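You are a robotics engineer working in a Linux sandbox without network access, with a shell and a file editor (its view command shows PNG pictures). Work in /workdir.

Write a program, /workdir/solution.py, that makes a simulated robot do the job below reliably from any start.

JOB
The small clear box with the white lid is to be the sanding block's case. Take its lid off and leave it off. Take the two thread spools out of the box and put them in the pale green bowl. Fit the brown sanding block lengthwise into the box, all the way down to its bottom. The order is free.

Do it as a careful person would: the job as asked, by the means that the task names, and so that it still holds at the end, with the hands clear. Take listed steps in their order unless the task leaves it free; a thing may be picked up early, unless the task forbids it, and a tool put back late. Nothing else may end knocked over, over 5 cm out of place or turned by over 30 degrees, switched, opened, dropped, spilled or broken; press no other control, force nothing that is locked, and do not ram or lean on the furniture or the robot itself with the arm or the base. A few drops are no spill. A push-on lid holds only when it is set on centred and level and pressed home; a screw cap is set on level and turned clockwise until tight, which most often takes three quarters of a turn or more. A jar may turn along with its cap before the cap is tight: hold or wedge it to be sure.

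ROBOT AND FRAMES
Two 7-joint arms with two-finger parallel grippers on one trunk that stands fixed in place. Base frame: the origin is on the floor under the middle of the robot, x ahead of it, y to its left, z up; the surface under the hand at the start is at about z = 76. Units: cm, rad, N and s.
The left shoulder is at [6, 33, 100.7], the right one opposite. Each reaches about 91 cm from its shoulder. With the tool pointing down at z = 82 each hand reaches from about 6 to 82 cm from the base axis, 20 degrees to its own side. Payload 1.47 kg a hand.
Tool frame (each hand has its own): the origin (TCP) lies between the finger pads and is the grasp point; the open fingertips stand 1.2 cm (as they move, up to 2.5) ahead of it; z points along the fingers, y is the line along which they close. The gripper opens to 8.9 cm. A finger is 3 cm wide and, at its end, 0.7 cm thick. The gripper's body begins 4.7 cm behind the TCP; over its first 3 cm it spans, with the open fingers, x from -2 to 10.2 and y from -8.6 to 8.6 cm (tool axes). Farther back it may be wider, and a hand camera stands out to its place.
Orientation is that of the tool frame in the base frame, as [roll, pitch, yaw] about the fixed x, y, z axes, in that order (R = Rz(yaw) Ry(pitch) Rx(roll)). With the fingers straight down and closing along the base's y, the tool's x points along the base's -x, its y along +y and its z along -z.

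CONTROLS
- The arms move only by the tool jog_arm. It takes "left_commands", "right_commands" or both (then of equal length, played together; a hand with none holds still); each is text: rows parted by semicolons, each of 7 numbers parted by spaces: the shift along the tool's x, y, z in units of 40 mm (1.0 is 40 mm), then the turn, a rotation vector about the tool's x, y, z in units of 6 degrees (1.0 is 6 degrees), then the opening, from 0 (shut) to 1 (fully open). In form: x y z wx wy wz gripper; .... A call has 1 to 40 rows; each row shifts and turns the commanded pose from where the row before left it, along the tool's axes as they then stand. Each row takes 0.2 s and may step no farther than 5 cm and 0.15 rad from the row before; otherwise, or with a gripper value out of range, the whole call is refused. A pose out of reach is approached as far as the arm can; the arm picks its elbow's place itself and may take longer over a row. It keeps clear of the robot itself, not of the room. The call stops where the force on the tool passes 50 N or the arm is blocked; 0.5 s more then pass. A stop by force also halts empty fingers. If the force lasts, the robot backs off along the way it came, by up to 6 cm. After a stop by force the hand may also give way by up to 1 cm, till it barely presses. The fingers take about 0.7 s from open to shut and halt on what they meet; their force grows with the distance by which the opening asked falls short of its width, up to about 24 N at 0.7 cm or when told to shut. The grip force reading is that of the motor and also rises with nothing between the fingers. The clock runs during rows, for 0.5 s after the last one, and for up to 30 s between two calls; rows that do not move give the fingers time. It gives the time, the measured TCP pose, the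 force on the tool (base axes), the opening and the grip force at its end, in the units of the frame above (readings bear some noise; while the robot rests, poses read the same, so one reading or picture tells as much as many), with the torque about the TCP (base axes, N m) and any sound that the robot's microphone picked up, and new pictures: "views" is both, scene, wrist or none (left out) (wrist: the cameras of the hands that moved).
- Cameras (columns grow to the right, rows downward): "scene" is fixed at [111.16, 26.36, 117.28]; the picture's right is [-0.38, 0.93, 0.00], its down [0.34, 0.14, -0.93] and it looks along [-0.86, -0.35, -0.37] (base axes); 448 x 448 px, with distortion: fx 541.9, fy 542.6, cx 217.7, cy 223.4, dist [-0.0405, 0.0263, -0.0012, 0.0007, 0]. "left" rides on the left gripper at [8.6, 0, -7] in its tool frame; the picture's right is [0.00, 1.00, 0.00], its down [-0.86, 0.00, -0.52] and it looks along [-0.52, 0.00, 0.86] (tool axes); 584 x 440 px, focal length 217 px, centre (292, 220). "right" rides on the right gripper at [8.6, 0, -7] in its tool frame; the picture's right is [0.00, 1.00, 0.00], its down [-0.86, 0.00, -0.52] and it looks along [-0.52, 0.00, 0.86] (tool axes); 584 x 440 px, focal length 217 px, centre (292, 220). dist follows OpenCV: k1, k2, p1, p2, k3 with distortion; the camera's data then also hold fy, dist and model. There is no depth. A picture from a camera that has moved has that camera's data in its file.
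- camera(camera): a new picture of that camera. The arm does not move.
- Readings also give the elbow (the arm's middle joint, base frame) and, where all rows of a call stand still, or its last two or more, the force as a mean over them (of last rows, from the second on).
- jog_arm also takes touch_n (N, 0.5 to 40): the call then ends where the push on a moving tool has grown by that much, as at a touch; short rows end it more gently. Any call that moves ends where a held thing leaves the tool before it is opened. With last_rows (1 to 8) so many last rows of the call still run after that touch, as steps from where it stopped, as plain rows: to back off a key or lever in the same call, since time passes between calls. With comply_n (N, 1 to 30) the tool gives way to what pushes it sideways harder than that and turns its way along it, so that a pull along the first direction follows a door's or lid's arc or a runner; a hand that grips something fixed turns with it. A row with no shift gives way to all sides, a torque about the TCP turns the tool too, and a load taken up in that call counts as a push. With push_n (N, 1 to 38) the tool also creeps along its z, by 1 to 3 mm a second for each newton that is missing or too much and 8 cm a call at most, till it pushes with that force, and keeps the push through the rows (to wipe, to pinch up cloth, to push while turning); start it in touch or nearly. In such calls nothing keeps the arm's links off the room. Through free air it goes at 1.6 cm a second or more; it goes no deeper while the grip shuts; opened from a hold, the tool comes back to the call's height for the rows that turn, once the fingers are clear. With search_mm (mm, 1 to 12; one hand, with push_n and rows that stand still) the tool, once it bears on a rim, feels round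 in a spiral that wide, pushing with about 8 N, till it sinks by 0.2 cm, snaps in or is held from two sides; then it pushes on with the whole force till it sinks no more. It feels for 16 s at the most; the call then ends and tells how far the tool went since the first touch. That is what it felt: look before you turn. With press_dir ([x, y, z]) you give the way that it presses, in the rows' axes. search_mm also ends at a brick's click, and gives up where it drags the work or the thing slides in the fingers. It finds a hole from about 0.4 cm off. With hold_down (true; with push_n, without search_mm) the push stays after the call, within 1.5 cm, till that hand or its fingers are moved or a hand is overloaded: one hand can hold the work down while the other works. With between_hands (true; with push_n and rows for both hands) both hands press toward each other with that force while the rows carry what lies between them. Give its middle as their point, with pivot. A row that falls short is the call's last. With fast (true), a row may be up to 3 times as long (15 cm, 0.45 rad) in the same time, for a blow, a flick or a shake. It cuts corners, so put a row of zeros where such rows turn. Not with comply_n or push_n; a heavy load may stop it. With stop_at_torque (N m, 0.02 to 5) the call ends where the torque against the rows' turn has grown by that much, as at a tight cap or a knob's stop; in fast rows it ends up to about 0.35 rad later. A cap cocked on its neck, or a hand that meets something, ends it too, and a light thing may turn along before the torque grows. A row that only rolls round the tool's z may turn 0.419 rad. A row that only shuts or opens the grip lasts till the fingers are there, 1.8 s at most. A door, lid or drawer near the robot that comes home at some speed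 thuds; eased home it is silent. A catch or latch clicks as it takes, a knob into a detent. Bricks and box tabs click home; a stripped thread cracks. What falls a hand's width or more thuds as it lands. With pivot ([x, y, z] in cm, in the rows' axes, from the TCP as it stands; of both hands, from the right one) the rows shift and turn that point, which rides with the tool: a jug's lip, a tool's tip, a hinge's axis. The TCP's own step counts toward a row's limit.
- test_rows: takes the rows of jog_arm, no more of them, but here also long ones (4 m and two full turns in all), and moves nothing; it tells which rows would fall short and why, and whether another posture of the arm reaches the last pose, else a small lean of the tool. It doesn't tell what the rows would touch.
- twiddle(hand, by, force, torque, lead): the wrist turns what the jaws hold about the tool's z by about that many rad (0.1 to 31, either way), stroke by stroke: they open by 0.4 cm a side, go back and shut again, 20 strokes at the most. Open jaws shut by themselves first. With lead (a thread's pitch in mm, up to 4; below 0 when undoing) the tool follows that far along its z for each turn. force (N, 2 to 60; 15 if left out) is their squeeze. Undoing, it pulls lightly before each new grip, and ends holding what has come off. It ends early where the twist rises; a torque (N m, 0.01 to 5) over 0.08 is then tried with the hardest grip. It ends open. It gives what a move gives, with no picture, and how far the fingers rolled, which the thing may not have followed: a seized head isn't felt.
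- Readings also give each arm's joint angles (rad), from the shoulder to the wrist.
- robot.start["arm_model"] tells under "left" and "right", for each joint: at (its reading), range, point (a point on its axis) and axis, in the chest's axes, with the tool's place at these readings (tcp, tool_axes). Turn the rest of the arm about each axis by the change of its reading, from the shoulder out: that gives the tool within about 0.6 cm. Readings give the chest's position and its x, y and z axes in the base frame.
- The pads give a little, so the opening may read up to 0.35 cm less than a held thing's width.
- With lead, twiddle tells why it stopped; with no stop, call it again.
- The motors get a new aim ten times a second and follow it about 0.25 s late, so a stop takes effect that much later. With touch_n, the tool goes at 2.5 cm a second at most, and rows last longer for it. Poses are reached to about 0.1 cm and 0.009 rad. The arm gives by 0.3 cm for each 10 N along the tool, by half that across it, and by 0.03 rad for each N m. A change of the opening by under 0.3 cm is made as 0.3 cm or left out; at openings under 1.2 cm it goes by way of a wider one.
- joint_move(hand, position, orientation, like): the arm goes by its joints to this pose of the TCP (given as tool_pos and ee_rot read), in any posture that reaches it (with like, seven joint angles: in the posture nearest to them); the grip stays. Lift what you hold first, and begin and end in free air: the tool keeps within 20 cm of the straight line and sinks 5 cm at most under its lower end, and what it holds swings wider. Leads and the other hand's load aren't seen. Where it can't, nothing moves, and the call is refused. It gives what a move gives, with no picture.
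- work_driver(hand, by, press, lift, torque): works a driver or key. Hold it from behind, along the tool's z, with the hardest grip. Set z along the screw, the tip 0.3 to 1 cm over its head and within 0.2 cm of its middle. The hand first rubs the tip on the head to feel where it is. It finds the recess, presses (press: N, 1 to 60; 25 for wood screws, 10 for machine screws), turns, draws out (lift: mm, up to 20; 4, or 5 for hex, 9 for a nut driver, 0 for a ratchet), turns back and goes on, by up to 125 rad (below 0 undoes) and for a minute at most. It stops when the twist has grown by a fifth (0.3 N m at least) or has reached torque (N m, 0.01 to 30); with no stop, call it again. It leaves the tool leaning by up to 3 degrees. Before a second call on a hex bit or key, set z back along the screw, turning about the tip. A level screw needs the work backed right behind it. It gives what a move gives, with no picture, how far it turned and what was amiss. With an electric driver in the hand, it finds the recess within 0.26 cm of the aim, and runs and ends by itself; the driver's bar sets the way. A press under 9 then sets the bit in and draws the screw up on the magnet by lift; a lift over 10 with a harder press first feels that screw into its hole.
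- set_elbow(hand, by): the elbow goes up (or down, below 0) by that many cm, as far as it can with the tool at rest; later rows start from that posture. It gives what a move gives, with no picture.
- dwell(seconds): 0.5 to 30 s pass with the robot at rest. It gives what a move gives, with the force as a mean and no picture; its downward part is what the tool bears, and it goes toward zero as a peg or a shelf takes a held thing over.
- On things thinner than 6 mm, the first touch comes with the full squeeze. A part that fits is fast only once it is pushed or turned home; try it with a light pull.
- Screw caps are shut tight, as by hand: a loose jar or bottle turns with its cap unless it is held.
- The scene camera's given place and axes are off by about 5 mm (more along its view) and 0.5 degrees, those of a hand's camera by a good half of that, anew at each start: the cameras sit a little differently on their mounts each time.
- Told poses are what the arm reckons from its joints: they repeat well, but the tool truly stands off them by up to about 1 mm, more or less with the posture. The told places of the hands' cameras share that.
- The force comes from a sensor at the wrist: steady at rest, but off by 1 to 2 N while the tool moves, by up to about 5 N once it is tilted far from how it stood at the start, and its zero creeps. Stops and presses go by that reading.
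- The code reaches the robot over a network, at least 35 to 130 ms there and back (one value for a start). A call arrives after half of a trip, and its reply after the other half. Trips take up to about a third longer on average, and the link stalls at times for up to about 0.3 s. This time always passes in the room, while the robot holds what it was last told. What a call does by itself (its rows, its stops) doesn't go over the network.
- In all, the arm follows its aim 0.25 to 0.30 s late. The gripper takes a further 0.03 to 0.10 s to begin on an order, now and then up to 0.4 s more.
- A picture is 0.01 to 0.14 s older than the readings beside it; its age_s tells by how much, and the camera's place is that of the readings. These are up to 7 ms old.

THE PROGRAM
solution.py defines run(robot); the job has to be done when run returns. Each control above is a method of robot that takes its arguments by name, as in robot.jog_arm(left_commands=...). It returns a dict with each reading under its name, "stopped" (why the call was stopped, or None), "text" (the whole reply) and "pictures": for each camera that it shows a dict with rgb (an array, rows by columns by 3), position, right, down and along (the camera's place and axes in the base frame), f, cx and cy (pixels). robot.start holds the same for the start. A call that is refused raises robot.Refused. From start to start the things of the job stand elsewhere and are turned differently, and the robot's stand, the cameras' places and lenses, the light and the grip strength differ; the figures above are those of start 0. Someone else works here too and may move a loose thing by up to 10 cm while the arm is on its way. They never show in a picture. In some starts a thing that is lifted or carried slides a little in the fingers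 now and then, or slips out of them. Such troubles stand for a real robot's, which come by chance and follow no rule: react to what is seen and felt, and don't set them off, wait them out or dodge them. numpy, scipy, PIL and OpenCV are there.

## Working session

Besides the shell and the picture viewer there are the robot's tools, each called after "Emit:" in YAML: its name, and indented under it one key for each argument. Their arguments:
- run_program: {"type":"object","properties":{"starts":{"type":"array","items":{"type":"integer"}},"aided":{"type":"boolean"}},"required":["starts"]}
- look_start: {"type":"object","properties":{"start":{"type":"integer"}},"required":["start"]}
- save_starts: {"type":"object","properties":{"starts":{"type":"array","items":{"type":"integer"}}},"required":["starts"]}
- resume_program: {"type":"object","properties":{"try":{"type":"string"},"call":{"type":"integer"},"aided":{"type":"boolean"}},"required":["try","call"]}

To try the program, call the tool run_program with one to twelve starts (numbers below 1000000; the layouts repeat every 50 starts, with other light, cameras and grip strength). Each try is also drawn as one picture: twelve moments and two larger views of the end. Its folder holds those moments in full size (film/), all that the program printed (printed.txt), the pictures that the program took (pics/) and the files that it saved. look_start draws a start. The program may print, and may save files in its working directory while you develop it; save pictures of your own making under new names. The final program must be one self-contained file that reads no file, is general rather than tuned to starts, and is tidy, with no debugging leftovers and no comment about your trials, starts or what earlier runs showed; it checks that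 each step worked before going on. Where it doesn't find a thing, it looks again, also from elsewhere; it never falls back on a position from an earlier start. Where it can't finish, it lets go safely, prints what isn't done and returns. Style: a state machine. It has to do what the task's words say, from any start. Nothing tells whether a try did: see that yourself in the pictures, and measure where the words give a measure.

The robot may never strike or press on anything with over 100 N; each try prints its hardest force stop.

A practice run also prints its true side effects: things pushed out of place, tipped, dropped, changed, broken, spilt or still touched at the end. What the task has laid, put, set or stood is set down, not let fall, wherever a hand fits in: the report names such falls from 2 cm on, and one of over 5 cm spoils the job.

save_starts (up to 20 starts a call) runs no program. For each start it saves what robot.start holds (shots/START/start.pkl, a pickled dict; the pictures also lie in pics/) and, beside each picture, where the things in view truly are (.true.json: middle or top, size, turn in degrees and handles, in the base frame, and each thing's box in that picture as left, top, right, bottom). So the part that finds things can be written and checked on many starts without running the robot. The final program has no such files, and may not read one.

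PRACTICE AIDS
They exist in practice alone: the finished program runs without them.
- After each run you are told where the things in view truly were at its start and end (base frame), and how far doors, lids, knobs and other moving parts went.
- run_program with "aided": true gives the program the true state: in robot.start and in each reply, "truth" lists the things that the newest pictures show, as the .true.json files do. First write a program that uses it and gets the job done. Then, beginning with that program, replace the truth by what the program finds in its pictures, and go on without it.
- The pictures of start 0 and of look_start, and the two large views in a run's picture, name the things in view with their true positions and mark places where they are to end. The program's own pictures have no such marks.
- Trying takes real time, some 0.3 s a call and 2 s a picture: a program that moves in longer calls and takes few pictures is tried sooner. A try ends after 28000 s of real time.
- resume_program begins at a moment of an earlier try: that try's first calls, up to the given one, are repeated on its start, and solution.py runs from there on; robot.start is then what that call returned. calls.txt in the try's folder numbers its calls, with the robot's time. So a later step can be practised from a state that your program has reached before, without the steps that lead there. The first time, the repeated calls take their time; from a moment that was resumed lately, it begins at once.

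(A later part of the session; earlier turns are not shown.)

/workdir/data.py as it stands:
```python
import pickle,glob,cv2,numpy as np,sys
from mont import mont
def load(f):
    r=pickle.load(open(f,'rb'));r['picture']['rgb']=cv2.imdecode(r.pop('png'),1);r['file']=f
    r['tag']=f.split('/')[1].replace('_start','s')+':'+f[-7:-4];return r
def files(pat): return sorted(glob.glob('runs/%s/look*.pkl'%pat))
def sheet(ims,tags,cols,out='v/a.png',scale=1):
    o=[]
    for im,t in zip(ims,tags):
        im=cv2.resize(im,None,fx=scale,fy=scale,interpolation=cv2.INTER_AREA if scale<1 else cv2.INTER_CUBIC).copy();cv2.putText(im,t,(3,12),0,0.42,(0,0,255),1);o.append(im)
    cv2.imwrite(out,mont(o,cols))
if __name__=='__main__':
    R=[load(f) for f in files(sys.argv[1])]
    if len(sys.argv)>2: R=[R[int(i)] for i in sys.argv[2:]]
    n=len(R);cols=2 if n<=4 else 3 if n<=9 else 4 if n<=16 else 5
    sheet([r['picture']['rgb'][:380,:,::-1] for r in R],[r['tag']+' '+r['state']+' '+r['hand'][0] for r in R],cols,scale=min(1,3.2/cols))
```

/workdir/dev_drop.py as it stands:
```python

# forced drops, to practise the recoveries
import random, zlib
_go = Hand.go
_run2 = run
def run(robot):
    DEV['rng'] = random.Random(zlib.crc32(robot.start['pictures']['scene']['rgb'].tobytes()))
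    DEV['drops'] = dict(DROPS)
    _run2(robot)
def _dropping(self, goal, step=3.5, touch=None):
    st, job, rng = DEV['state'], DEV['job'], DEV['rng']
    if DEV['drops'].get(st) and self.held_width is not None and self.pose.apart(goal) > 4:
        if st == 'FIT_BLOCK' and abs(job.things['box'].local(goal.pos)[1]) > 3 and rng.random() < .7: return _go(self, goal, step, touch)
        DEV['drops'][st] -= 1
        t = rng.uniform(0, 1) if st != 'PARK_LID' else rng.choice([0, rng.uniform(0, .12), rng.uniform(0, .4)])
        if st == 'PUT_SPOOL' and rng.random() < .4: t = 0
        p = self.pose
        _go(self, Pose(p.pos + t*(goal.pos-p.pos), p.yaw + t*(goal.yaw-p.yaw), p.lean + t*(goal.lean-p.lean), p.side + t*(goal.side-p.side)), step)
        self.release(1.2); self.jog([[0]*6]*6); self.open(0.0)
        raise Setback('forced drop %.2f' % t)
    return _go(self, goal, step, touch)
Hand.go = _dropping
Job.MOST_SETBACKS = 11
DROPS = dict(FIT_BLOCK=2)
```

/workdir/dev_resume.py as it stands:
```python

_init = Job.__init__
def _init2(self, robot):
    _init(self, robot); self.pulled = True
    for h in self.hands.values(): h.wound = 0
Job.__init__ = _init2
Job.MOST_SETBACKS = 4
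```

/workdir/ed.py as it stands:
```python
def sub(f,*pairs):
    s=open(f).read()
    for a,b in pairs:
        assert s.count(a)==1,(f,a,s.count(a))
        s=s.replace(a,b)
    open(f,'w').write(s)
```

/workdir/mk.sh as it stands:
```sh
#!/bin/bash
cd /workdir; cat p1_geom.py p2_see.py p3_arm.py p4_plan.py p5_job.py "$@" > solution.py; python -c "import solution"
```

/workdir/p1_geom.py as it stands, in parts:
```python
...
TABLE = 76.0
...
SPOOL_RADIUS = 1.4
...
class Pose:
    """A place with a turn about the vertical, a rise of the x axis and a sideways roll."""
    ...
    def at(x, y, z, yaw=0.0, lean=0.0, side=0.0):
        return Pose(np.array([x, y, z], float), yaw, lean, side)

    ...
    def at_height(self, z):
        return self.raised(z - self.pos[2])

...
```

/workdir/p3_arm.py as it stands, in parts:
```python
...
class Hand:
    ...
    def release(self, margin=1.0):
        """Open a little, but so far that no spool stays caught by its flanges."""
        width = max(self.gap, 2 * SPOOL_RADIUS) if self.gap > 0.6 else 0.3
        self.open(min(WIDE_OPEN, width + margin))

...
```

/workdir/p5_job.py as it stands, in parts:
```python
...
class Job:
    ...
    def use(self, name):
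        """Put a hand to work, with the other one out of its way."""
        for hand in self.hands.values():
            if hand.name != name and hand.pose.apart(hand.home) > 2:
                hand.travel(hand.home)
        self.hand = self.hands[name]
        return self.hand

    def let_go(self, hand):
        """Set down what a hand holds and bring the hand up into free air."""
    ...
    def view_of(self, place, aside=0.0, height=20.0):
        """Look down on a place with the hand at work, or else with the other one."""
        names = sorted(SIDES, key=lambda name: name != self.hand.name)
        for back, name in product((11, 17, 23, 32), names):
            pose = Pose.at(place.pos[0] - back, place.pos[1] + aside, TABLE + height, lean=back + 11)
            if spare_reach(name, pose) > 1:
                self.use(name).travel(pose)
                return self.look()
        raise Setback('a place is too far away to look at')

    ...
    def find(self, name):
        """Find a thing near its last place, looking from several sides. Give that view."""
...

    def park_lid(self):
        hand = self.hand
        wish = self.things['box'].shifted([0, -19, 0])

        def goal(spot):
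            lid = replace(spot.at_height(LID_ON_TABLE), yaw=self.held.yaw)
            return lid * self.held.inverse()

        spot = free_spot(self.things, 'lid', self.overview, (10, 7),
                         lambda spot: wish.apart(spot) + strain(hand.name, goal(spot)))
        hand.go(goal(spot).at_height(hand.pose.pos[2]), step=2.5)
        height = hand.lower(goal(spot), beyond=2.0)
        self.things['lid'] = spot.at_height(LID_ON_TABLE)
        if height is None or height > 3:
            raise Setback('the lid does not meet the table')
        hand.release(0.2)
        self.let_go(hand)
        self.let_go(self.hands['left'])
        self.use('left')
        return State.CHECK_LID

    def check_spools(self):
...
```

View /workdir/runs/043_start119/film.png

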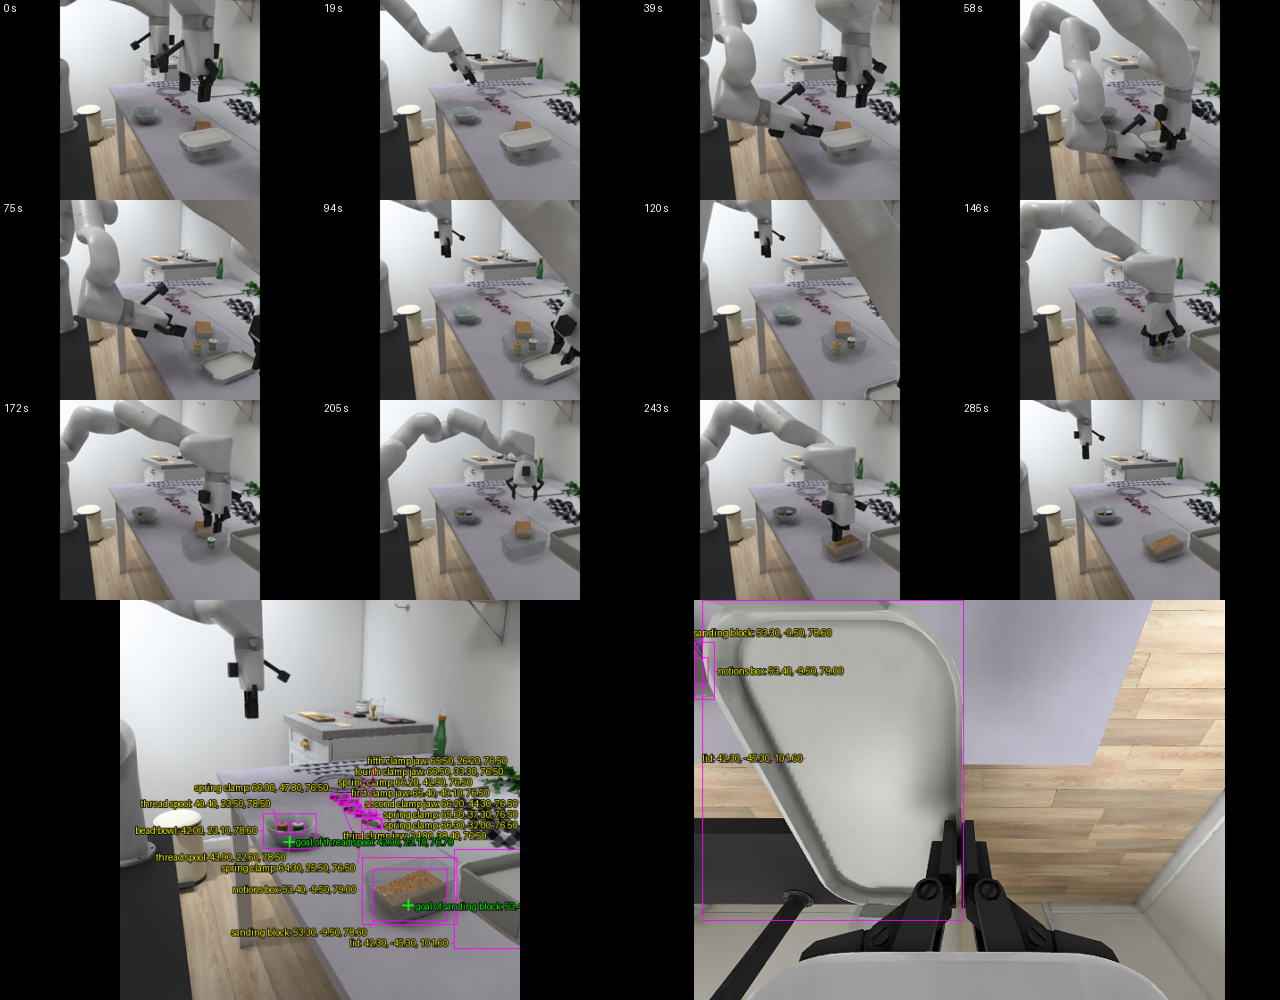

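```bash
cd /workdir && ls runs/043_start119/pics | head -60; cat p2_see.py
```

```text
000_left.json
000_left.png
000_right.json
000_right.png
000_scene.json
000_scene.png
006_left.json
006_left.png
009_left.json
009_left.png
011_right.json
011_right.png
015_left.json
015_left.png
019_right.json
019_right.png
023_right.json
023_right.png
025_right.json
025_right.png
032_right.json
032_right.png
053_left.json
053_left.png
055_left.json
055_left.png
061_right.json
061_right.png
063_right.json
063_right.png
082_left.json
082_left.png
084_left.json
084_left.png
088_left.json
088_left.png
092_left.json
092_left.png
099_left.json
099_left.png
108_left.json
108_left.png
111_left.json
111_left.png
116_left.json
116_left.png
123_left.json
123_left.png
131_left.json
131_left.png
133_left.json
133_left.png
137_left.json
137_left.png
141_left.json
141_left.png
146_left.json
146_left.png
148_left.json
148_left.png
# ------------------------------------------------------------------------------ vision

def ramp(values, zero, one):
    return np.clip((values - zero) / (one - zero), 0, 1)


def ring(outline, z):
    """Points round an outline at a height."""
    length, width, radius = outline
    angles = np.radians(np.arange(0, 360, 15) + 7.5)
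    outward = np.c_[np.cos(angles), np.sin(angles)]
    xy = np.sign(outward) * [length - radius, width - radius] + radius * outward
    return np.c_[xy, np.full(len(xy), z)]


def circle(radius, z):
    return ring((radius, radius, radius), z)


HULLS = {
    'box': np.r_[ring(BOX_RIM, BOX_HEIGHT), ring(BOX_FOOT, 0.2)],
    'lid': np.r_[ring(LID_RIM, -0.15), ring(LID_RIM, -1.1)],
    'bowl': np.r_[circle(BOWL_RADIUS, BOWL_HEIGHT), circle(BOWL_FOOT, 0)],
    'block': np.array([(BLOCK_HALF - 0.2 + bulge) * signs for bulge in 0.18 * np.eye(3)
                       for signs in product((-1, 1), repeat=3)]),
    'spool': np.r_[circle(SPOOL_RADIUS, -SPOOL_HALF), circle(SPOOL_RADIUS, SPOOL_HALF)],
    'fingertip': np.array(list(product((-1.28, 1.28), (-0.38, 0.38), (0, 2.2)))),
}
ALL = X, Y, Z, YAW, LEAN, SIDE = range(6)
AREA_CORNER, AREA_SIZE = np.array([28.0, -70.0]), np.array([70, 140])

# A colour is the ramps from unlike to like that bound its red, and those that bound its blue.
COLOURS = {
    'brown': ([(0.0, 0.08)], [(-0.12, -0.32)]),
    'white': ([(-0.085, -0.05), (0.05, 0.02)], [(-0.033, -0.058), (-0.2, -0.14)]),
    'pale green': ([(-0.03, -0.085)], [(0.05, 0.0)]),
    'green': ([(-0.12, -0.22)], [(-0.14, -0.3)]),
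    'yellow': ([(-0.05, 0.05), (0.4, 0.3)], [(-0.55, -0.8)]),
    'not table': ([], [(-0.008, -0.026)]),
}


@dataclass(frozen=True)
class Sight:
    """What has been learnt about a camera and the table that it sees."""
    camera_error: np.ndarray
    table_colour: np.ndarray
    table_edge: float


class View:
    """A hand camera's picture. Its colours are log ratios to green, less those of the table."""

    def __init__(self, picture, hand, gap, sight):
        self.hand = hand
        self.eye = np.add(picture['position'], hand.turn @ sight.camera_error if sight else 0)
        self.focal = picture['f']
        self.lens = (np.array([[self.focal, 0, picture['cx'] - 0.5],
                               [0, self.focal, picture['cy'] - 0.5], [0, 0, 1]])
                     @ [picture['right'], picture['down'], picture['along']])
        logs = np.log(cv2.GaussianBlur(picture['rgb'].astype(np.float32), (0, 0), 1.0) + 2)
        self.light = logs[..., 1]
        self.hidden = np.zeros(self.light.shape, np.uint8)
        self.hide_hand(gap)
        colour = logs[..., ::2] - logs[..., 1:2]
        self.table_colour = sight.table_colour if sight else self.commonest(colour)
        self.red, self.blue = cv2.split((colour - self.table_colour).astype(np.float32))
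        self.table_edge = AREA_CORNER[0]
        self.table_edge = sight.table_edge if sight else self.nearest_bare()

    def nearest_bare(self):
        """The x at which the bare table begins."""
        clutter = self.level(self.clutter, TABLE, 1.0)
        bare = (clutter < 1).sum(axis=1) > 0.5 * np.isfinite(clutter).sum(axis=1) + 2
        return AREA_CORNER[0] + np.argmax(bare)

    def commonest(self, colour):
        values = cv2.blur(colour, (5, 5))[self.hidden == 0]
        edges = np.arange(-0.4, 0.4, 0.004)
        counts = cv2.GaussianBlur(np.histogram2d(*values.T, bins=[edges, edges])[0], (0, 0), 1.5)
        peak = edges[list(np.unravel_index(counts.argmax(), counts.shape))] + 0.002
        return values[np.abs(values - peak).max(axis=1) < 0.015].mean(axis=0)

    def paint(self, image, points, value):
        cv2.fillConvexPoly(image, cv2.convexHull(self.project(points).astype(np.int32)), value)

    def hide(self, points):
        """Leave a convex body's part of the picture out of all fits."""
        self.paint(self.hidden, points, 1)

    def hide_hand(self, gap):
        tip = -fingertip(gap)
        finger = [(-0.1, tip - 0.2), (1.1, tip - 0.2), (-0.1, tip + 5), (1.8, tip + 5)]
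        links = [(-0.1, tip + 3.8), (2.2, tip + 3.8), (5, 2.8), (-0.1, 6), (7, 6)]
        for sign, part in product((-1, 1), (finger, links)):
            self.hide(self.hand.world([(x, sign * (gap / 2 + y), z)
                                       for y, z in part for x in (-1.75, 1.75)]))
        self.hide(self.hand.world(list(product((-3, 3), (-9, 9), (4.4, 6)))))

    def project(self, points):
        seen = (np.asarray(points) - self.eye) @ self.lens.T
        return seen[..., :2] / np.maximum(seen[..., 2:], 0.1)

    def masked(self, image):
        return np.where(self.hidden, np.nan, image).astype(np.float32)

    def sample(self, image, points):
        return sample(image, self.project(points))

    def level(self, image, z, cell):
        """An image as it lies on a level over the table, with x down and y across."""
        steps = np.c_[[0, cell, 0], [cell, 0, 0], np.r_[AREA_CORNER, z] - self.eye]
        size = [round(length / cell) for length in AREA_SIZE[::-1]]
        level = cv2.warpPerspective(image, self.lens @ steps, size, borderValue=math.nan,
                                    flags=cv2.INTER_LINEAR | cv2.WARP_INVERSE_MAP)
        level[:round((self.table_edge - AREA_CORNER[0]) / cell)] = np.nan
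        return level

    def likeness(self, colour):
        """How much each pixel looks like a colour, from 0 to 1, and NaN where it is hidden."""
        image = 1.0
        for channel, ramps in zip((self.red, self.blue), COLOURS[colour]):
            for zero, one in ramps:
                image = image * ramp(channel, zero, one)
        return self.masked(image)

    @cached_property
    def clutter(self):
        tint = np.hypot(cv2.blur(self.red, (3, 3)), cv2.blur(self.blue, (3, 3))) / 0.04
        grain = np.abs(self.light - cv2.GaussianBlur(self.light, (0, 0), 2)) / 0.04
        return self.masked(cv2.dilate(np.maximum(tint, grain), np.ones((3, 3))))

    @cached_property
    def opaque(self):
        """Where the lid, the bowl or the block shows."""
        solid = np.max([self.likeness(name) for name in ('white', 'pale green', 'brown')], axis=0)
        return cv2.morphologyEx(np.uint8(cv2.blur(np.nan_to_num(solid), (5, 5)) > 0.85),
                                cv2.MORPH_OPEN, np.ones((17, 17)))

    def is_bare(self, points):
        return bool((self.sample(self.clutter, points) < 1).all())


def sample(image, pixels):
    grid = np.asarray(pixels, np.float32)
    values = cv2.remap(image, grid.reshape(len(grid), -1, 2), None, cv2.INTER_LINEAR,
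                       borderMode=cv2.BORDER_CONSTANT, borderValue=math.nan)
    return values.reshape(grid.shape[:-1])


def mean_seen(values, otherwise=0.0):
    seen = values[np.isfinite(values)]
    return float(seen.mean()) if len(seen) else otherwise


@dataclass(frozen=True)
class Match:
    pose: Pose
    shown: float   # share of the silhouette's edge that is in sight
    edged: float   # share of that part which lies on an edge of the image
    filled: float  # mean of the image within the silhouette


def silhouette(view, hull, pose, count=96):
    """Points along a convex body's silhouette, in its own frame, with their outward normals."""
    pixels = view.project(pose.world(hull))
    corners = cv2.convexHull(pixels.astype(np.float32), returnPoints=False).ravel()
    nexts = np.roll(corners, -1)
    sides = pixels[nexts] - pixels[corners]
    lengths = np.linalg.norm(sides, axis=1) + 1e-6
    along = (np.arange(count) + 0.5) / count * lengths.sum()
    side = np.searchsorted(np.cumsum(lengths), along)
    left = ((np.cumsum(lengths)[side] - along) / lengths[side])[:, None]
    normals = (sides[:, ::-1] * [1, -1] / lengths[:, None])[side]
    return hull[corners[side]] * left + hull[nexts[side]] * (1 - left), normals


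def find_edges(image, pixels, normals, reach):
    """Where the image falls most along each normal: offsets, and falls or NaN if hidden."""
    steps = np.arange(-reach - 4, reach + 5)
    profile = sample(image, pixels[:, None] + normals[:, None] * steps[:, None])
    kernel = np.array([0.5, 1, 1, 0, -1, -1, -0.5]) / 2.5
    falls = np.lib.stride_tricks.sliding_window_view(profile, 7, axis=1) @ kernel
    hidden = np.isnan(falls[:, reach + 1])
    falls = np.nan_to_num(falls).clip(0)
    nearness = 1 - 0.3 * np.abs(steps[4:-4]) / reach
    best = (falls[:, 1:-1] * nearness).argmax(axis=1) + 1
    before, peak, after = (falls[np.arange(len(best)), best + k] for k in (-1, 0, 1))
    fine = 0.5 * (after - before) / np.maximum(2 * peak - before - after, 1e-3)
    return best - reach - 1 + fine.clip(-1, 1), np.where(hidden, np.nan, peak)


def fit(view, shape, image, pose, free, reach=1.5, frame=None):
    """Move a body's free coordinates until its silhouette lies on the edges of the image."""
    def placed(values):
        return Pose.at(*values) if frame is None else frame * Pose.at(*values)

    values = np.array([*pose.pos, pose.yaw, pose.lean, pose.side])
    nudges = np.diag([0.1, 0.1, 0.1, 1, 1, 1])[list(free)]
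    scale = view.focal / np.linalg.norm(placed(values).pos - view.eye)
    for span in (reach, reach, 0.6 * reach, 0.4 * reach, 0.3, 0.25):
        span = int(np.clip(span * scale, 2, 45))
        points, normals = silhouette(view, HULLS[shape], placed(values))
        pixels = view.project(placed(values).world(points))
        offsets, falls = find_edges(image, pixels, normals, span)
        slopes = np.array([((view.project(placed(values + nudge).world(points)) - pixels)
                            * normals).sum(axis=1) for nudge in nudges])
        change = np.zeros(len(free))
        for softness in (1.0, 0.4, 0.25):
            misses = (offsets - change @ slopes) / max(1.0, softness * span)
            weighted = slopes * np.nan_to_num(falls) ** 2 / (1 + misses ** 2) ** 2
            change = np.linalg.solve(weighted @ slopes.T + 0.02 * np.eye(len(free)),
                                     weighted @ offsets)
        values += change.clip(-25, 25) @ nudges
    points, normals = silhouette(view, HULLS[shape], placed(values))
    pixels = view.project(placed(values).world(points))
    _, falls = find_edges(image, pixels, normals, int(np.clip(0.15 * scale, 1, 5)))
    inside = pixels + (pixels.mean(axis=0) - pixels) * np.reshape([0.15, 0.35, 0.6], (3, 1, 1))
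    return Match(Pose.at(*values), np.isfinite(falls).mean(), mean_seen(ramp(falls, 0.15, 0.45)),
                 mean_seen(sample(image, inside)))


def best_match(matches, edged, filled=0.7, shown=0.4):
    """The pose of the best among the matches that are good enough, or None."""
    good = [m for m in matches if m.edged > edged and m.filled > filled and m.shown > shown]
    return max(good, key=lambda m: m.edged + 0.3 * m.shown).pose if good else None


def peaks(score, least, apart, most):
    """The cells of the highest peaks of a score, so many cells apart."""
    score, cells = np.nan_to_num(score), []
    while len(cells) < most and score.max() > least:
        row, column = np.unravel_index(score.argmax(), score.shape)
        cells.append((row, column))
        cv2.circle(score, (int(column), int(row)), apart, 0, -1)
    return cells


def search(view, image, outline, z, most=3):
    """Poses on a level where an outline is best filled by the image and stands out from it."""
    cell = 0.5
    level = np.nan_to_num(view.level(image, z, cell), nan=0.3)
    span = np.arange(-22, 23) * cell
    around = np.stack(np.meshgrid(span, span, [0], indexing='ij'), -1)[:, :, 0]
    yaws = [0] if outline[0] == outline[2] else range(-90, 90, 15)
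    scores = []
    for yaw in yaws:
        distance = outline_distance(Pose.at(0, 0, 0, yaw).local(around)[..., :2], outline)
        inside, border = distance < 0, (distance > 0) & (distance < 2)
        scores.append(cv2.filter2D(level, -1, inside / inside.sum() - border / border.sum()))
    turn = np.argmax(scores, axis=0)
    return [Pose.at(*(AREA_CORNER + np.multiply(at, cell)), z, yaws[turn[at]])
            for at in peaks(np.max(scores, axis=0), 0.25, round(1.5 * outline[1] / cell), most)]


def turned_like(pose, before):
    """Among the half turns of a pose about its own axes, the one nearest to an earlier pose."""
    if pose is None:
        return None
    turns = [pose.turn * signs for signs in ((1, 1, 1), (1, -1, -1), (-1, 1, -1), (-1, -1, 1))]
    like = np.eye(3) if before is None else before.turn
    return Pose.of(pose.pos, max(turns, key=lambda turn: (turn * like).sum() + 9 * turn[2, 2]))


def find_camera_error(view):
    """How far the camera is from its told place, in the hand's frame, by the open fingertips."""
    brightness = np.exp(view.light)
    dark = ramp(brightness / cv2.dilate(brightness, np.ones((31, 31))), 0.85, 0.35)
    tips = np.array([(0, sign * (WIDE_OPEN / 2 + 0.5), -fingertip(WIDE_OPEN)) for sign in (-1, 1)])
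    told = view.hand.local(view.eye)
    rays = []
    for tip in tips:
        seeds = [Pose(tip + [x, y, 0]) for x, y in product((-0.6, 0, 0.6), repeat=2)]
        seen = best_match([fit(view, 'fingertip', dark, seed, (X, Y), 0.6, view.hand)
                           for seed in seeds], edged=0.4, filled=0.3)
        if seen is None:
            return None
        rays.append(seen.pos - told)
    across = [np.eye(3) - np.outer(ray, ray) / (ray @ ray) for ray in rays]
    error = np.linalg.solve(sum(across), sum(a @ tip for a, tip in zip(across, tips))) - told
    return error if np.linalg.norm(error) < 2 else None


def find_bowl(view, before):
    image = view.likeness('pale green')
    seeds = [before] if before else []
    seeds += search(view, image, (BOWL_RADIUS,) * 3, TABLE + BOWL_HEIGHT)
    return best_match([fit(view, 'bowl', image, seed.at_height(TABLE), (X, Y)) for seed in seeds],
                      edged=0.7, shown=0.25)


def fit_box(view, seed):
    """The clear box shows as a faint tint against the table right round it."""
    table = ((np.abs(view.blue) < 0.035) & (view.hidden == 0)).astype(np.float32)
    view.paint(table, seed.world(HULLS['box'] * [1.1, 1.15, 1]), 0)
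    around = [cv2.GaussianBlur(image, (0, 0), 16) for image in (table * view.blue, table)]
    image = view.masked(ramp(view.blue - around[0] / (around[1] + 0.01), -0.006, -0.024))
    image[cv2.dilate(view.opaque, np.ones((9, 9))) > 0] = np.nan
    return [fit(view, 'box', image, seed, (X, Y, YAW), reach) for reach in (0.6, 1.5)]


def find_box(view, before):
    clear = view.likeness('not table') * (1 - view.opaque)
    seeds = [before] if before else []
    seeds += search(view, clear, BOX_RIM, TABLE + BOX_HEIGHT - 1, most=4)
    matches = [match for seed in seeds for match in fit_box(view, seed.at_height(TABLE))
               if match.shown > 0.5 or (before and before.apart(match.pose) < 3)]
    return turned_like(best_match(matches, edged=0.68, filled=0.25, shown=0.2), None)


def fit_at_rest(view, shape, image, level_seeds, free_seeds):
    """A pose in which a body lies level, or a free one if that fits clearly better."""
    matches = [fit(view, shape, image, seed, (X, Y, YAW)) for seed in level_seeds]
    for seed in [] if best_match(matches, edged=0.93) else free_seeds:
        match = fit(view, shape, image, seed, ALL, reach=2.5)
        lowest = match.pose.world(HULLS[shape])[:, 2].min() - TABLE
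        if match.shown > 0.7 and -1 < lowest < BOX_HEIGHT + 2.5:
            matches.append(replace(match, edged=match.edged - 0.07))
    return best_match(matches, edged=0.62)


def find_lid(view, before):
    image = view.likeness('white')
    if before and before.tilt > 4:
        same = best_match([fit(view, 'lid', image, before, ALL)], edged=0.7, shown=0.7)
        if same:
            return same
    heights = (LID_ON_BOX, LID_ON_TABLE)
    seeds = [seed for z in heights for seed in search(view, image, LID_RIM, z, most=2)]
    seeds += [before.levelled(z) for z in heights if before]
    tilted = [replace(seed, side=side) for seed in seeds for side in (-30, 0, 30)]
    return turned_like(fit_at_rest(view, 'lid', image, seeds, tilted), None)


def find_block(view, before):
    image = view.likeness('brown')
    seeds = [before] if before else []
    seeds += search(view, image, (*BLOCK_HALF[:2], 0), TABLE + 2 * BLOCK_HALF[2])
    level = [replace(seed.levelled(TABLE + half), side=side)
             for seed in seeds for half, side in ((BLOCK_HALF[2], 0), (BLOCK_HALF[1], 90))]
    tilted = [replace(seed, side=seed.side + side) for seed in seeds for side in (-45, 0, 45, 90)]
    return turned_like(fit_at_rest(view, 'block', image, level, tilted), before)


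def find_held_block(view, held):
    """The block's pose in the frame of the hand that holds it, or None if it has slid far."""
    image = view.likeness('brown')
    seed = Pose(held.pos * [1, 0, 1], lean=held.lean)
    match = fit(view, 'block', image, seed, (X, Y, Z, YAW, LEAN), frame=view.hand)
    seen = best_match([match], edged=0.7, shown=0.3) or held
    filled = mean_seen(view.sample(image, (view.hand * seen).world(0.65 * HULLS['block'])), 1.0)
    return seen if filled > 0.8 and seen.is_near(held, 1.4, 15) else None


def upright_spools(view, colour):
    """Scores and poses of spools that stand under dark holes with a flange's colour round them."""
    thread, flange = view.likeness(colour), view.likeness(FLANGES[colour])
    light = view.masked(view.light)
    usual = np.nanmedian(light)
    cell, top = 0.12, BOTTOM + 2 * SPOOL_HALF - 0.1
    holes = cv2.morphologyEx(np.nan_to_num(view.level(light, top, cell), nan=9),
                             cv2.MORPH_BLACKHAT, np.ones((9, 9), np.uint8))
    tint = np.nan_to_num(view.level(flange, top, cell))
    tint = cv2.blur(tint, (17, 17)) - 0.7 * cv2.blur(tint, (45, 45))
    for at in peaks(cv2.GaussianBlur(ramp(holes, 0.1, 0.7), (0, 0), 2) * ramp(tint, 0.1, 0.45),
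                    least=0.12, apart=10, most=16):
        pose = Pose.at(*(AREA_CORNER + np.multiply(at, cell)), top - SPOOL_HALF)
        end = pose.world(np.r_[circle(0.7, SPOOL_HALF), circle(0.95, SPOOL_HALF)])
        shade = view.sample(light, end)
        hole = view.sample(view.light, pose.world(circle(0.1, SPOOL_HALF)))
        end_score = (mean_seen(view.sample(flange, end))
                     * mean_seen(ramp(np.abs(shade - np.roll(shade, 2)), 0.2, 0.1))
                     * ramp(mean_seen(shade) - mean_seen(hole, 9), 0.25, 0.5)
                     * ramp(mean_seen(shade) - usual, -1.25, -0.95))
        toward = (view.eye - pose.pos)[:2] / np.linalg.norm(view.eye - pose.pos)
        body = np.concatenate([circle(THREAD_RADIUS, z) for z in (-1.2, -0.4, 0.4, 1.2)])
        body = body[body[:, :2] @ toward > 0.3]
        weight = np.clip(np.linalg.norm(toward) - 0.25, 0, 0.35)
        thread_score = mean_seen(view.sample(thread, pose.world(body))) if len(body) else 0.0
        yield (1 - weight) * end_score + weight * thread_score, pose


def spool_scores(view, thread, flange, pose, shifts):
    """How well a spool's thread and near end stand out in their colours, for each shift of it."""
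    sight = pose.local(view.eye) / np.linalg.norm(view.eye - pose.pos)
    body = np.concatenate([circle(THREAD_RADIUS, z) for z in np.linspace(-1.5, 1.5, 5)])
    facing = (body[:, :2] @ sight[:2] / THREAD_RADIUS - 0.12).clip(0)
    end = np.concatenate([circle(r, math.copysign(SPOOL_HALF, sight[2])) for r in (0.7, 1.15)])
    near, far = (silhouette(view, HULLS['spool'] * scale, pose, count=32)[0]
                 for scale in ([1.22, 1.22, 1.1], [1.6, 1.6, 1.3]))

    def part(image, points, weights):
        inside, border, around = (
            np.nan_to_num(view.sample(image, pose.world(where) + shifts[:, None]), nan=0.3)
            for where in (points, near, far))
        return (inside @ weights - 0.5 * border.mean(axis=1)) * ramp(around.mean(axis=1), 0.5, 0.12)

    share = np.clip(facing.mean() / (facing.mean() + abs(sight[2]) / 4.5), 0.25, 0.9)
    return (share * part(thread, body, facing / (facing.sum() + 1))
            + (1 - share) * part(flange, end, np.full(len(end), 1 / len(end))))


def fallen_spools(view, colour):
    """Scores and poses of spools that lie or stand on either end, by their colours alone."""
    thread = view.likeness(colour)
    flange = view.likeness(FLANGES[colour]) * (1 - thread)

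    def best(poses, reach, count):
        steps = np.linspace(-reach, reach, count)
        shifts = np.array(list(product(steps, steps, [0])))
        scores = np.array([spool_scores(view, thread, flange, pose, shifts) for pose in poses])
        which = scores.max(axis=1).argmax()
        weights = (scores[which] - scores.max() + 0.03).clip(0)
        return scores.max(), poses[which].shifted(weights @ shifts / weights.sum())

    for spot in (search(view, thread, (THREAD_RADIUS,) * 3, TABLE + SPOOL_HALF)
                 + search(view, flange, (SPOOL_RADIUS,) * 3, BOTTOM + 2 * SPOOL_HALF)):
        _, pose = best([spot.at_height(BOTTOM + SPOOL_HALF - 0.1)], 1.8, 13)
        yield best([pose], 0.4, 9)
        lying = replace(spot.at_height(BOTTOM + SPOOL_RADIUS - 0.2), lean=90)
        _, pose = best([replace(lying, yaw=yaw) for yaw in range(0, 180, 20)], 1.6, 9)
        yield best([replace(pose, yaw=pose.yaw + turn) for turn in range(-16, 17, 4)], 0.45, 7)


def find_spool(view, before, colour):
    """A spool that stands, with no lean, or lies along its yaw."""
    found = [(score + 0.12 * bool(before and before.apart(pose) < 2), pose)
             for kind in (upright_spools, fallen_spools) for score, pose in kind(view, colour)]
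    score, spool = max(found, key=lambda item: item[0], default=(0, None))
    if score < 0.62:
        return None
    yaw = before.yaw if before else 0.0
    return replace(spool, yaw=yaw + wrap(spool.yaw - yaw, 180)) if spool.lean else spool


def locate(view, name, before):
    """Where a view shows a thing, or None. Its earlier pose, if any, is tried among others."""
    if name in THREADS:
        return find_spool(view, before, name)
    finders = {'box': find_box, 'lid': find_lid, 'bowl': find_bowl, 'block': find_block}
    return finders[name](view, before)
```

```bash
cd /workdir && cp p[1-5]_*.py keep/ && python - <<'E'
from ed import sub
sub('p3_arm.py',('''        """Open a little, but so far that no spool stays caught by its flanges."""
        width = max(self.gap, 2 * SPOOL_RADIUS) if self.gap > 0.6 else 0.3
''','''        """Open a little, but so far that nothing stays caught by a flange or a rim."""
        empty = self.held_width is None and self.gap < 0.6
        width = 0.3 if empty else max(self.gap, 2 * SPOOL_RADIUS)
'''))
sub('p5_job.py',('''            pose = Pose.at(place.pos[0] - back, place.pos[1] + aside, TABLE + height, lean=back + 11)
''','''            pose = Pose(place.pos + [-back, aside, 0], lean=back + 11).at_height(TABLE + height)
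'''),
('''    def park_lid(self):
        hand = self.hand
''','''    def park_lid(self):
        """Lay the lid on a bare part of the table, and see that it stays there."""
        hand = self.hand
'''),
('''        self.let_go(self.hands['left'])
        self.use('left')
''','''        self.let_go(self.hands['left'])
        self.find('lid')
        self.use('left')
'''))
E
sed -i 's/^DROPS = .*/DROPS = dict(PARK_LID=1)/' dev_drop.py; ./mk.sh dev.py dev_resume.py; cat mk.sh tr.sh
```

```text
#!/bin/bash
cd /workdir; cat p1_geom.py p2_see.py p3_arm.py p4_plan.py p5_job.py "$@" > solution.py; python -c "import solution"
#!/bin/bash
# tr.sh RUN PATTERN N : N lines of the trace from the first match on
grep -A$3 -m1 -- "$2" runs/$1/trace.txt | sed -e "s/{'stopped': '/{/" -e 's/  */ /g' | cut -c1-${4:-135}
```

Emit:
resume_program:
  try: "043_start119"
  call: 39
  aided: true

```text
start 119: the program ran to its end; ended at 378 s after 193 calls; force stops 1, the hardest at 60 N; side effects: none; picture: runs/045_start119/film.png
truly, at the start (base frame, cm): notions box middle [53.0, -10.0, 79.0], turned 0.0 degrees; thread spool middle [50.0, -10.0, 78.5], turned -90.0 degrees; bead bowl middle [41.8, 23.1, 78.6], turned -18.0 degrees; thread spool middle [56.0, -10.0, 78.5], turned -90.0 degrees; sanding block middle [61.0, 3.4, 77.5], turned -119.0 degrees; lid middle [53.0, -10.0, 81.9], turned 0.0 degrees; spring clamp middle [64.3, 25.5, 76.5], turned -75.0 degrees; fifth clamp jaw middle [65.5, 26.2, 76.5], turned to -0.0 degrees (shut 0.0, open 34.0); spring clamp middle [66.3, 32.0, 76.5], turned -24.0 degrees; glue stick middle [72.3, -29.9, 77.4], slid to 0.0 (shut 0.0, open 6.0); fourth clamp jaw middle [66.5, 33.3, 76.5], turned to -0.0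 degrees (shut 0.0, open 34.0); spring clamp middle [65.6, 37.3, 76.5], turned 22.0 degrees; third clamp jaw middle [64.8, 38.4, 76.5], turned to -0.0 degrees (shut 0.0, open 34.0)
truly, at the end (base frame, cm): 
truly, parts that move: fifth clamp jaw turns from 0 (shut) to 34 (open) degrees: -0 at the start, -0 to -0 on the way, -0 at the end; glue stick slides from 0 (shut) to 60 (open) mm: 0 at the start, 0 to 0 on the way, 0 at the end; fourth clamp jaw turns from 0 (shut) to 34 (open) degrees: -0 at the start, -0 to -0 on the way, -0 at the end; third clamp jaw turns from 0 (shut) to 34 (open) degrees: -0 at the start, -0 to -0 on the way, -0 at the end; glue gun switch slides from 0 (shut) to 6 (open) mm: -0 at the start, -0 to -0 on the way, -0 at the end; first clamp jaw turns from 0 (shut) to 34 (open) degrees: -0 at the start, -0 to -0 on the way, -0 at the end; second clamp jaw turns from 0 (shut) to 34 (open) degrees: -0 at the start, -0 to -0 on the way, -0 at the end
n20 FIT_BLOCK: the left hand lost what it held
! see n23 CHECK_BLOCK block: None | None
moved 16.9 see n25 PICK_BLOCK block: 49.8 14.6 77.5 y127 l-0 s0 | None
moved 12.0 see n26 PICK_BLOCK block: 55.8 4.2 83.2 y135 l8 s90 | None
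n28 PICK_BLOCK: the left hand met something
! see n31 CHECK_BLOCK block: None | None
moved 16.9 see n33 PICK_BLOCK block: 49.2 13.7 77.5 y126 l-0 s0 | None
! see n34 PICK_BLOCK block: None | None
moved 16.6 see n35 PICK_BLOCK block: 60.5 1.5 79.1 y150 l-0 s-90 | None
moved 15.3 see n36 PICK_BLOCK block: 48.0 10.2 77.5 y150 l-0 s0 | None
! see n37 PICK_BLOCK block: None | None
moved 16.2 see n38 PICK_BLOCK block: 61.7 1.7 79.1 y152 l-0 s-90 | None
moved 16.4 see n39 PICK_BLOCK block: 47.2 9.2 77.5 y150 l-0 s0 | None
! see n40 PICK_BLOCK block: None | None
! see n41 PICK_BLOCK block: None | None
moved 16.3 see n42 PICK_BLOCK block: 61.6 1.4 79.1 y147 l-0 s-90 | None
n43 PICK_BLOCK: the fingers do not get round the block
n47 DRAG_CLEAR: the block is not where it was
n53 CHECK_BLOCK: the block is not where it was
Not done: the block down in the box
looks 53 cpu 16 press []
```

View /workdir/runs/045_start119/film.png

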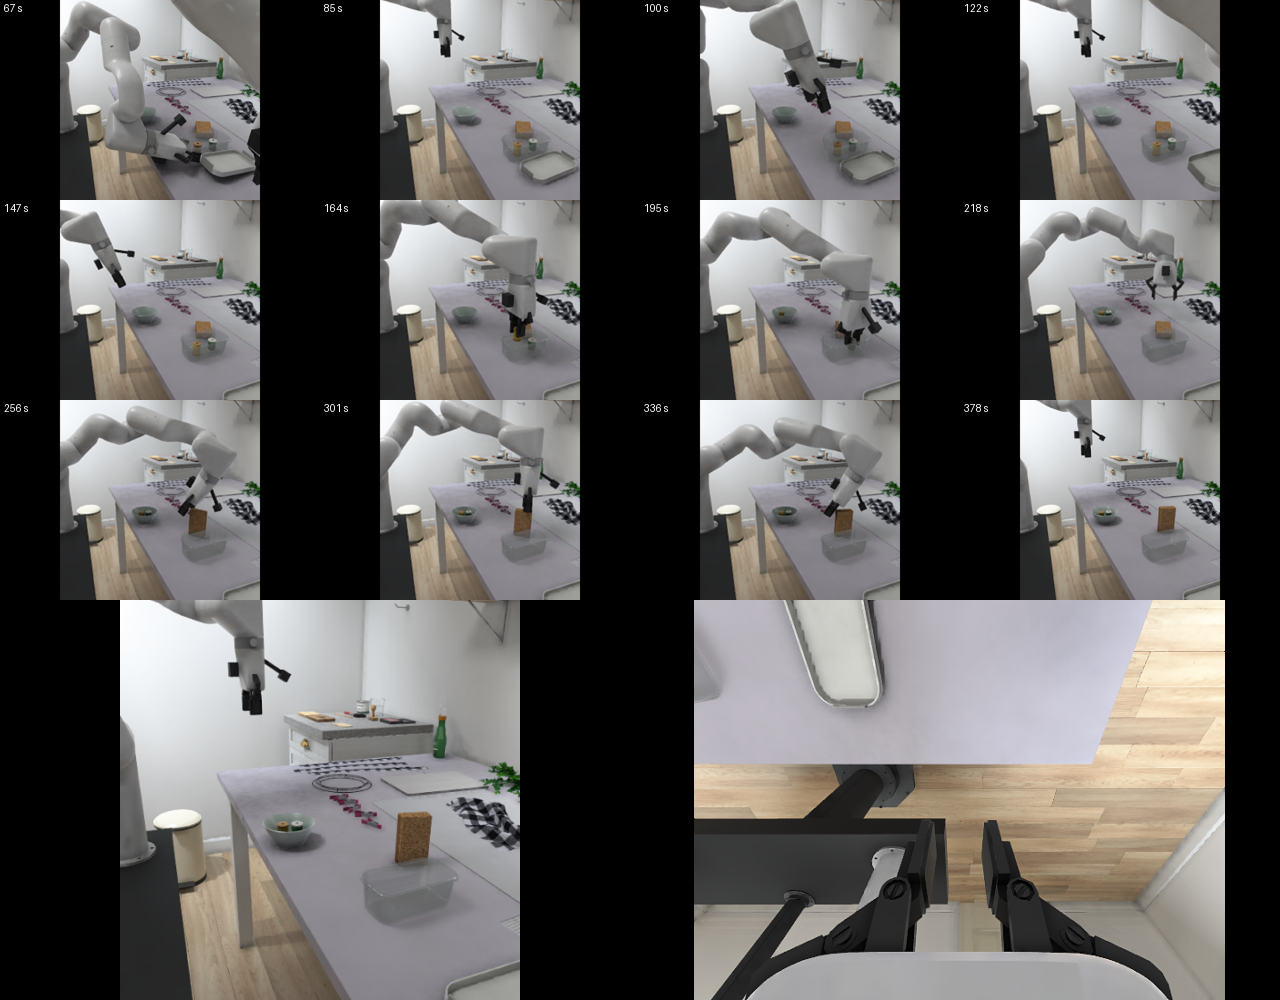

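```bash
cd /workdir && ./tr.sh 045_start119 'PICK_LID' 32 150; echo ...; ./tr.sh 045_start119 'FIT_BLOCK' 50 150; cat multi.py
```

```text
PICK_LID 100s n4
 104.5 l [ 40.17 50.06 104.14] -0 0 0 F [0.1, -0.2, -0.2] gap 8.88 
 107.1 r [ 53.39 -25.93 88.89] 7 0 14 F [0.1, -0.1, -0.1] gap 3.0 
 108.1 r [ 53.42 -26.01 86.52] 7 1 14 F [-0.3, 0.3, -0.2] gap 3.0 
 see n4 PICK_LID lid: 56.0 -19.3 78.1 y8 l-2 s-3 | ([55.5, -19.4, 76.8], 6.0, 180)
 109.3 r [ 54.49 -24.57 86.53] 7 -1 5 F [0.5, -0.4, -0.2] gap 3.0 
 112.1 r [ 54.02 -24.09 81.36] 7 -2 5 F [-0.1, -0.1, 0.0] gap 3.0 4 
 115.8 r [ 54.15 -23.99 79.19] 7 -2 5 F [-0.1, -0.2, -0.2] gap 3.0 3 
 117.4 r [ 54.15 -23.99 79.2 ] 7 -1 5 F [0.0, 0.1, 0.0] gap 0.27 
 119.3 r [ 54.18 -24.04 87.21] 7 -2 5 F [0.0, 0.2, -0.7] gap 0.27 
 120.3 r [ 54.16 -24.06 88.77] 7 -2 5 F [0.0, -0.2, -0.1] gap 0.27 
PARK_LID 120s n5
 122.2 r [ 51.34 -38.53 88.74] -0 -0 8 F [-0.1, 0.1, -0.2] gap 0.27 
 125.6 r [ 51.57 -38.51 81.73] -0 -0 8 F [-0.2, 0.0, -0.3] gap 0.27 4 
 130.3 r [ 51.64 -38.51 79.27] 0 0 8 F [0.1, -0.2, 0.4] gap 0.27 3 {stopped in row 20 (right hand): the force on the tool changed by as mu'}
 131.8 r [ 51.64 -38.51 79.27] 0 0 8 F [0.0, -0.1, 0.0] gap 3.0 
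 133.9 r [ 51.57 -38.41 89.08] 0 0 8 F [-0.3, 0.1, -0.2] gap 3.0 
 135.4 r [ 42.98 -34.02 95.91] -0 22 -0 F [0.3, 0.2, -0.7] gap 3.0 
 see n5 PARK_LID lid: 53.6 -33.5 78.7 y-0 l-0 s0 | None
 137.6 r [ 40.12 -50.05 104.01] 0 0 -0 F [0.0, 0.0, -0.1] gap 3.0 
CHECK_LID 138s n6
 142.6 l [42. -9.75 96.04] 0 22 -0 F [0.1, 0.2, -0.1] gap 8.88 
 see n6 CHECK_LID lid: 53.3 -32.8 78.9 y-0 l-0 s6 | None
 see n6 CHECK_LID box: 53.0 -9.4 76.0 y4 l-0 s0 | None
 see n6 CHECK_LID yellow: 50.0 -9.6 78.5 y0 l0 s0 | None
 see n6 CHECK_LID green: 56.1 -9.5 78.5 y0 l0 s0 | None
CHECK_SPOOLS 143s n7
 146.9 l [31.01 22.78 95.93] -0 22 0 F [-0.1, 0.1, 0.0] gap 8.88 
 see n7 CHECK_SPOOLS bowl: 41.9 23.1 76.0 y0 l0 s0 | None
PICK_SPOOL 147s n8
 151.9 l [49.98 -9.52 89.08] 4 -0 0 F [0.0, 0.2, 0.0] gap 4.07 
 153.7 l [49.91 -9.74 86.43] 4 -0 0 F [0.0, 0.1, 0.1] gap 4.07 
 see n8 PICK_SPOOL yellow: 49.8 -9.8 78.5 y0 l0 s0 | None
...
FIT_BLOCK 231s n19 left [63.24 7.57 78.98] 61 -30 0 7.800000000000001 -1.4
 held -3.4 -0.1 -3.6 y0 l30 s0 -> -3.5 0.1 -3.8 y1 l31 s0
 233.6 l [58.02 1.91 90.16] 20 -8 0 F [0.2, 0.4, -0.1] gap 0.0 {stopped in row 8 (left hand): the held thing left the tool; the comman'}
RECOVER 234s n20
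 235.0 l [58.02 1.92 90.16] 20 -8 0 F [0.2, 0.2, 0.1] gap 1.28 
SURVEY 235s n20
 237.2 l [ 41.04 6.05 109.91] 0 30 -0 F [0.4, 0.4, -0.2] gap 8.84 
 see n20 SURVEY bowl: 42.0 23.1 76.0 y0 l0 s0 | None
 see n20 SURVEY block: None | None
 see n20 SURVEY box: 53.0 -9.2 76.0 y6 l-0 s0 | None
CHECK_LID 237s n21
 239.7 l [41.94 -9.28 96.08] 0 23 0 F [0.0, 0.3, 0.0] gap 8.84 
 see n21 CHECK_LID lid: 53.3 -32.9 78.8 y-1 l-1 s5 | None
 see n21 CHECK_LID box: 53.0 -9.4 76.0 y4 l-0 s0 | None
CHECK_SPOOLS 240s n22
 242.6 l [31.08 23.16 96.04] -0 22 -0 F [0.2, 0.1, 0.2] gap 8.84 
 see n22 CHECK_SPOOLS bowl: 41.8 23.1 76.0 y0 l0 s0 | None
 see n22 CHECK_SPOOLS yellow: 40.5 23.6 78.5 y0 l0 s0 | None
 see n22 CHECK_SPOOLS green: 43.7 22.8 78.5 y0 l0 s0 | None
CHECK_BLOCK 243s n23
 245.4 l [49.93 3.32 95.93] -0 22 0 F [0.3, -0.1, 0.1] gap 8.84 
 see n23 CHECK_BLOCK block: None | None
 247.0 l [ 49.69 10.32 103.95] 0 22 0 F [0.4, 0.3, 0.1] gap 8.84 
 see n24 CHECK_BLOCK block: 58.5 0.1 79.1 y122 l0 s-90 | None
 see n24 CHECK_BLOCK box: 53.1 -9.2 76.0 y4 l-0 s0 | None
PICK_BLOCK 247s n25
 250.4 l [58.56 0.12 89.31] -58 -0 -0 F [0.4, 0.2, 0.2] gap 4.6 
 251.6 l [58.45 0.02 86.83] -58 0 0 F [0.3, -0.1, -0.1] gap 4.6 
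 see n25 PICK_BLOCK block: 49.8 14.6 77.5 y127 l-0 s0 | None
 253.1 l [58.41 0.04 88.93] -58 0 0 F [0.2, 0.1, 0.0] gap 7.79 
 254.8 l [55.26 7.27 89.04] -53 -30 -0 F [0.4, 0.2, 0.0] gap 7.79 
 255.8 l [55.2 7.28 86.51] -53 -30 -0 F [0.0, 0.0, 0.1] gap 7.79 
 see n26 PICK_BLOCK block: 55.8 4.2 83.2 y135 l8 s90 | None
 257.7 l [55.2 7.33 93.35] -53 -30 -0 F [0.1, 0.2, 0.0] gap 4.6 
 259.5 l [55.81 4.24 93.51] -54 -0 -0 F [0.4, 0.2, 0.0] gap 4.6 
 260.5 l [55.84 4.1 90.86] -53 0 0 F [0.4, 0.1, -0.1] gap 4.6 
 see n27 PICK_BLOCK block: 55.6 4.1 78.6 y124 l2 s-69 | None
 262.1 l [58.04 5.82 89.04] -54 -1 -21 F [0.2, 0.5, -0.1] gap 4.6 
 263.8 l [58.38 5.6 88.05] -54 0 -22 F [-3.0, 2.8, 23.7] gap 4.91 
 264.6 l [58.43 5.63 87.95] -54 0 -22 F [-3.6, 5.2, 43.3] gap 5.21 
 265.5 l [58.61 5.55 87.97] -54 0 -22 F [1.0, -0.1, 1.9] gap 5.27 {stopped in row 1 (left hand): the force on the tool passed its limit a', 'stops so 
RECOVER 266s n28
 266.9 l [58.61 5.64 88.91] -54 0 -21 F [0.4, 0.2, 0.0] gap 4.6 {'stops so far': '1, the hardest at 60 N'}
SURVEY 267s n28
 269.7 l [ 40.98 6.03 110.04] 0 30 -0 F [0.3, 0.3, 0.2] gap 8.84 {'stops so far': '1, the hardest at 60 N'}
 see n28 SURVEY bowl: 41.9 23.2 76.0 y0 l0 s0 | None
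 see n28 SURVEY block: None | None
 see n28 SURVEY box: 52.9 -9.1 76.0 y5 l-0 s0 | None
CHECK_LID 270s n29
 272.2 l [41.95 -9.11 95.89] 0 22 0 F [0.3, 0.3, -0.1] gap 8.84 {'stops so far': '1, the hardest at 60 N'}
 see n29 CHECK_LID lid: 53.3 -33.0 78.7 y-1 l-1 s5 | None
from data import *
R=[load('runs/%s/look%03d.pkl'%(a.split(':')[0].replace('s','_start'),int(a.split(':')[1]))) for a in sys.argv[1:]]
n=len(R);cols=2 if n<=4 else 3 if n<=9 else 4 if n<=16 else 5
sheet([r['picture']['rgb'][:380,:,::-1] for r in R],[r['tag']+' '+r['state']+' '+r['hand'][0] for r in R],cols,scale=min(1,3.2/cols))
```

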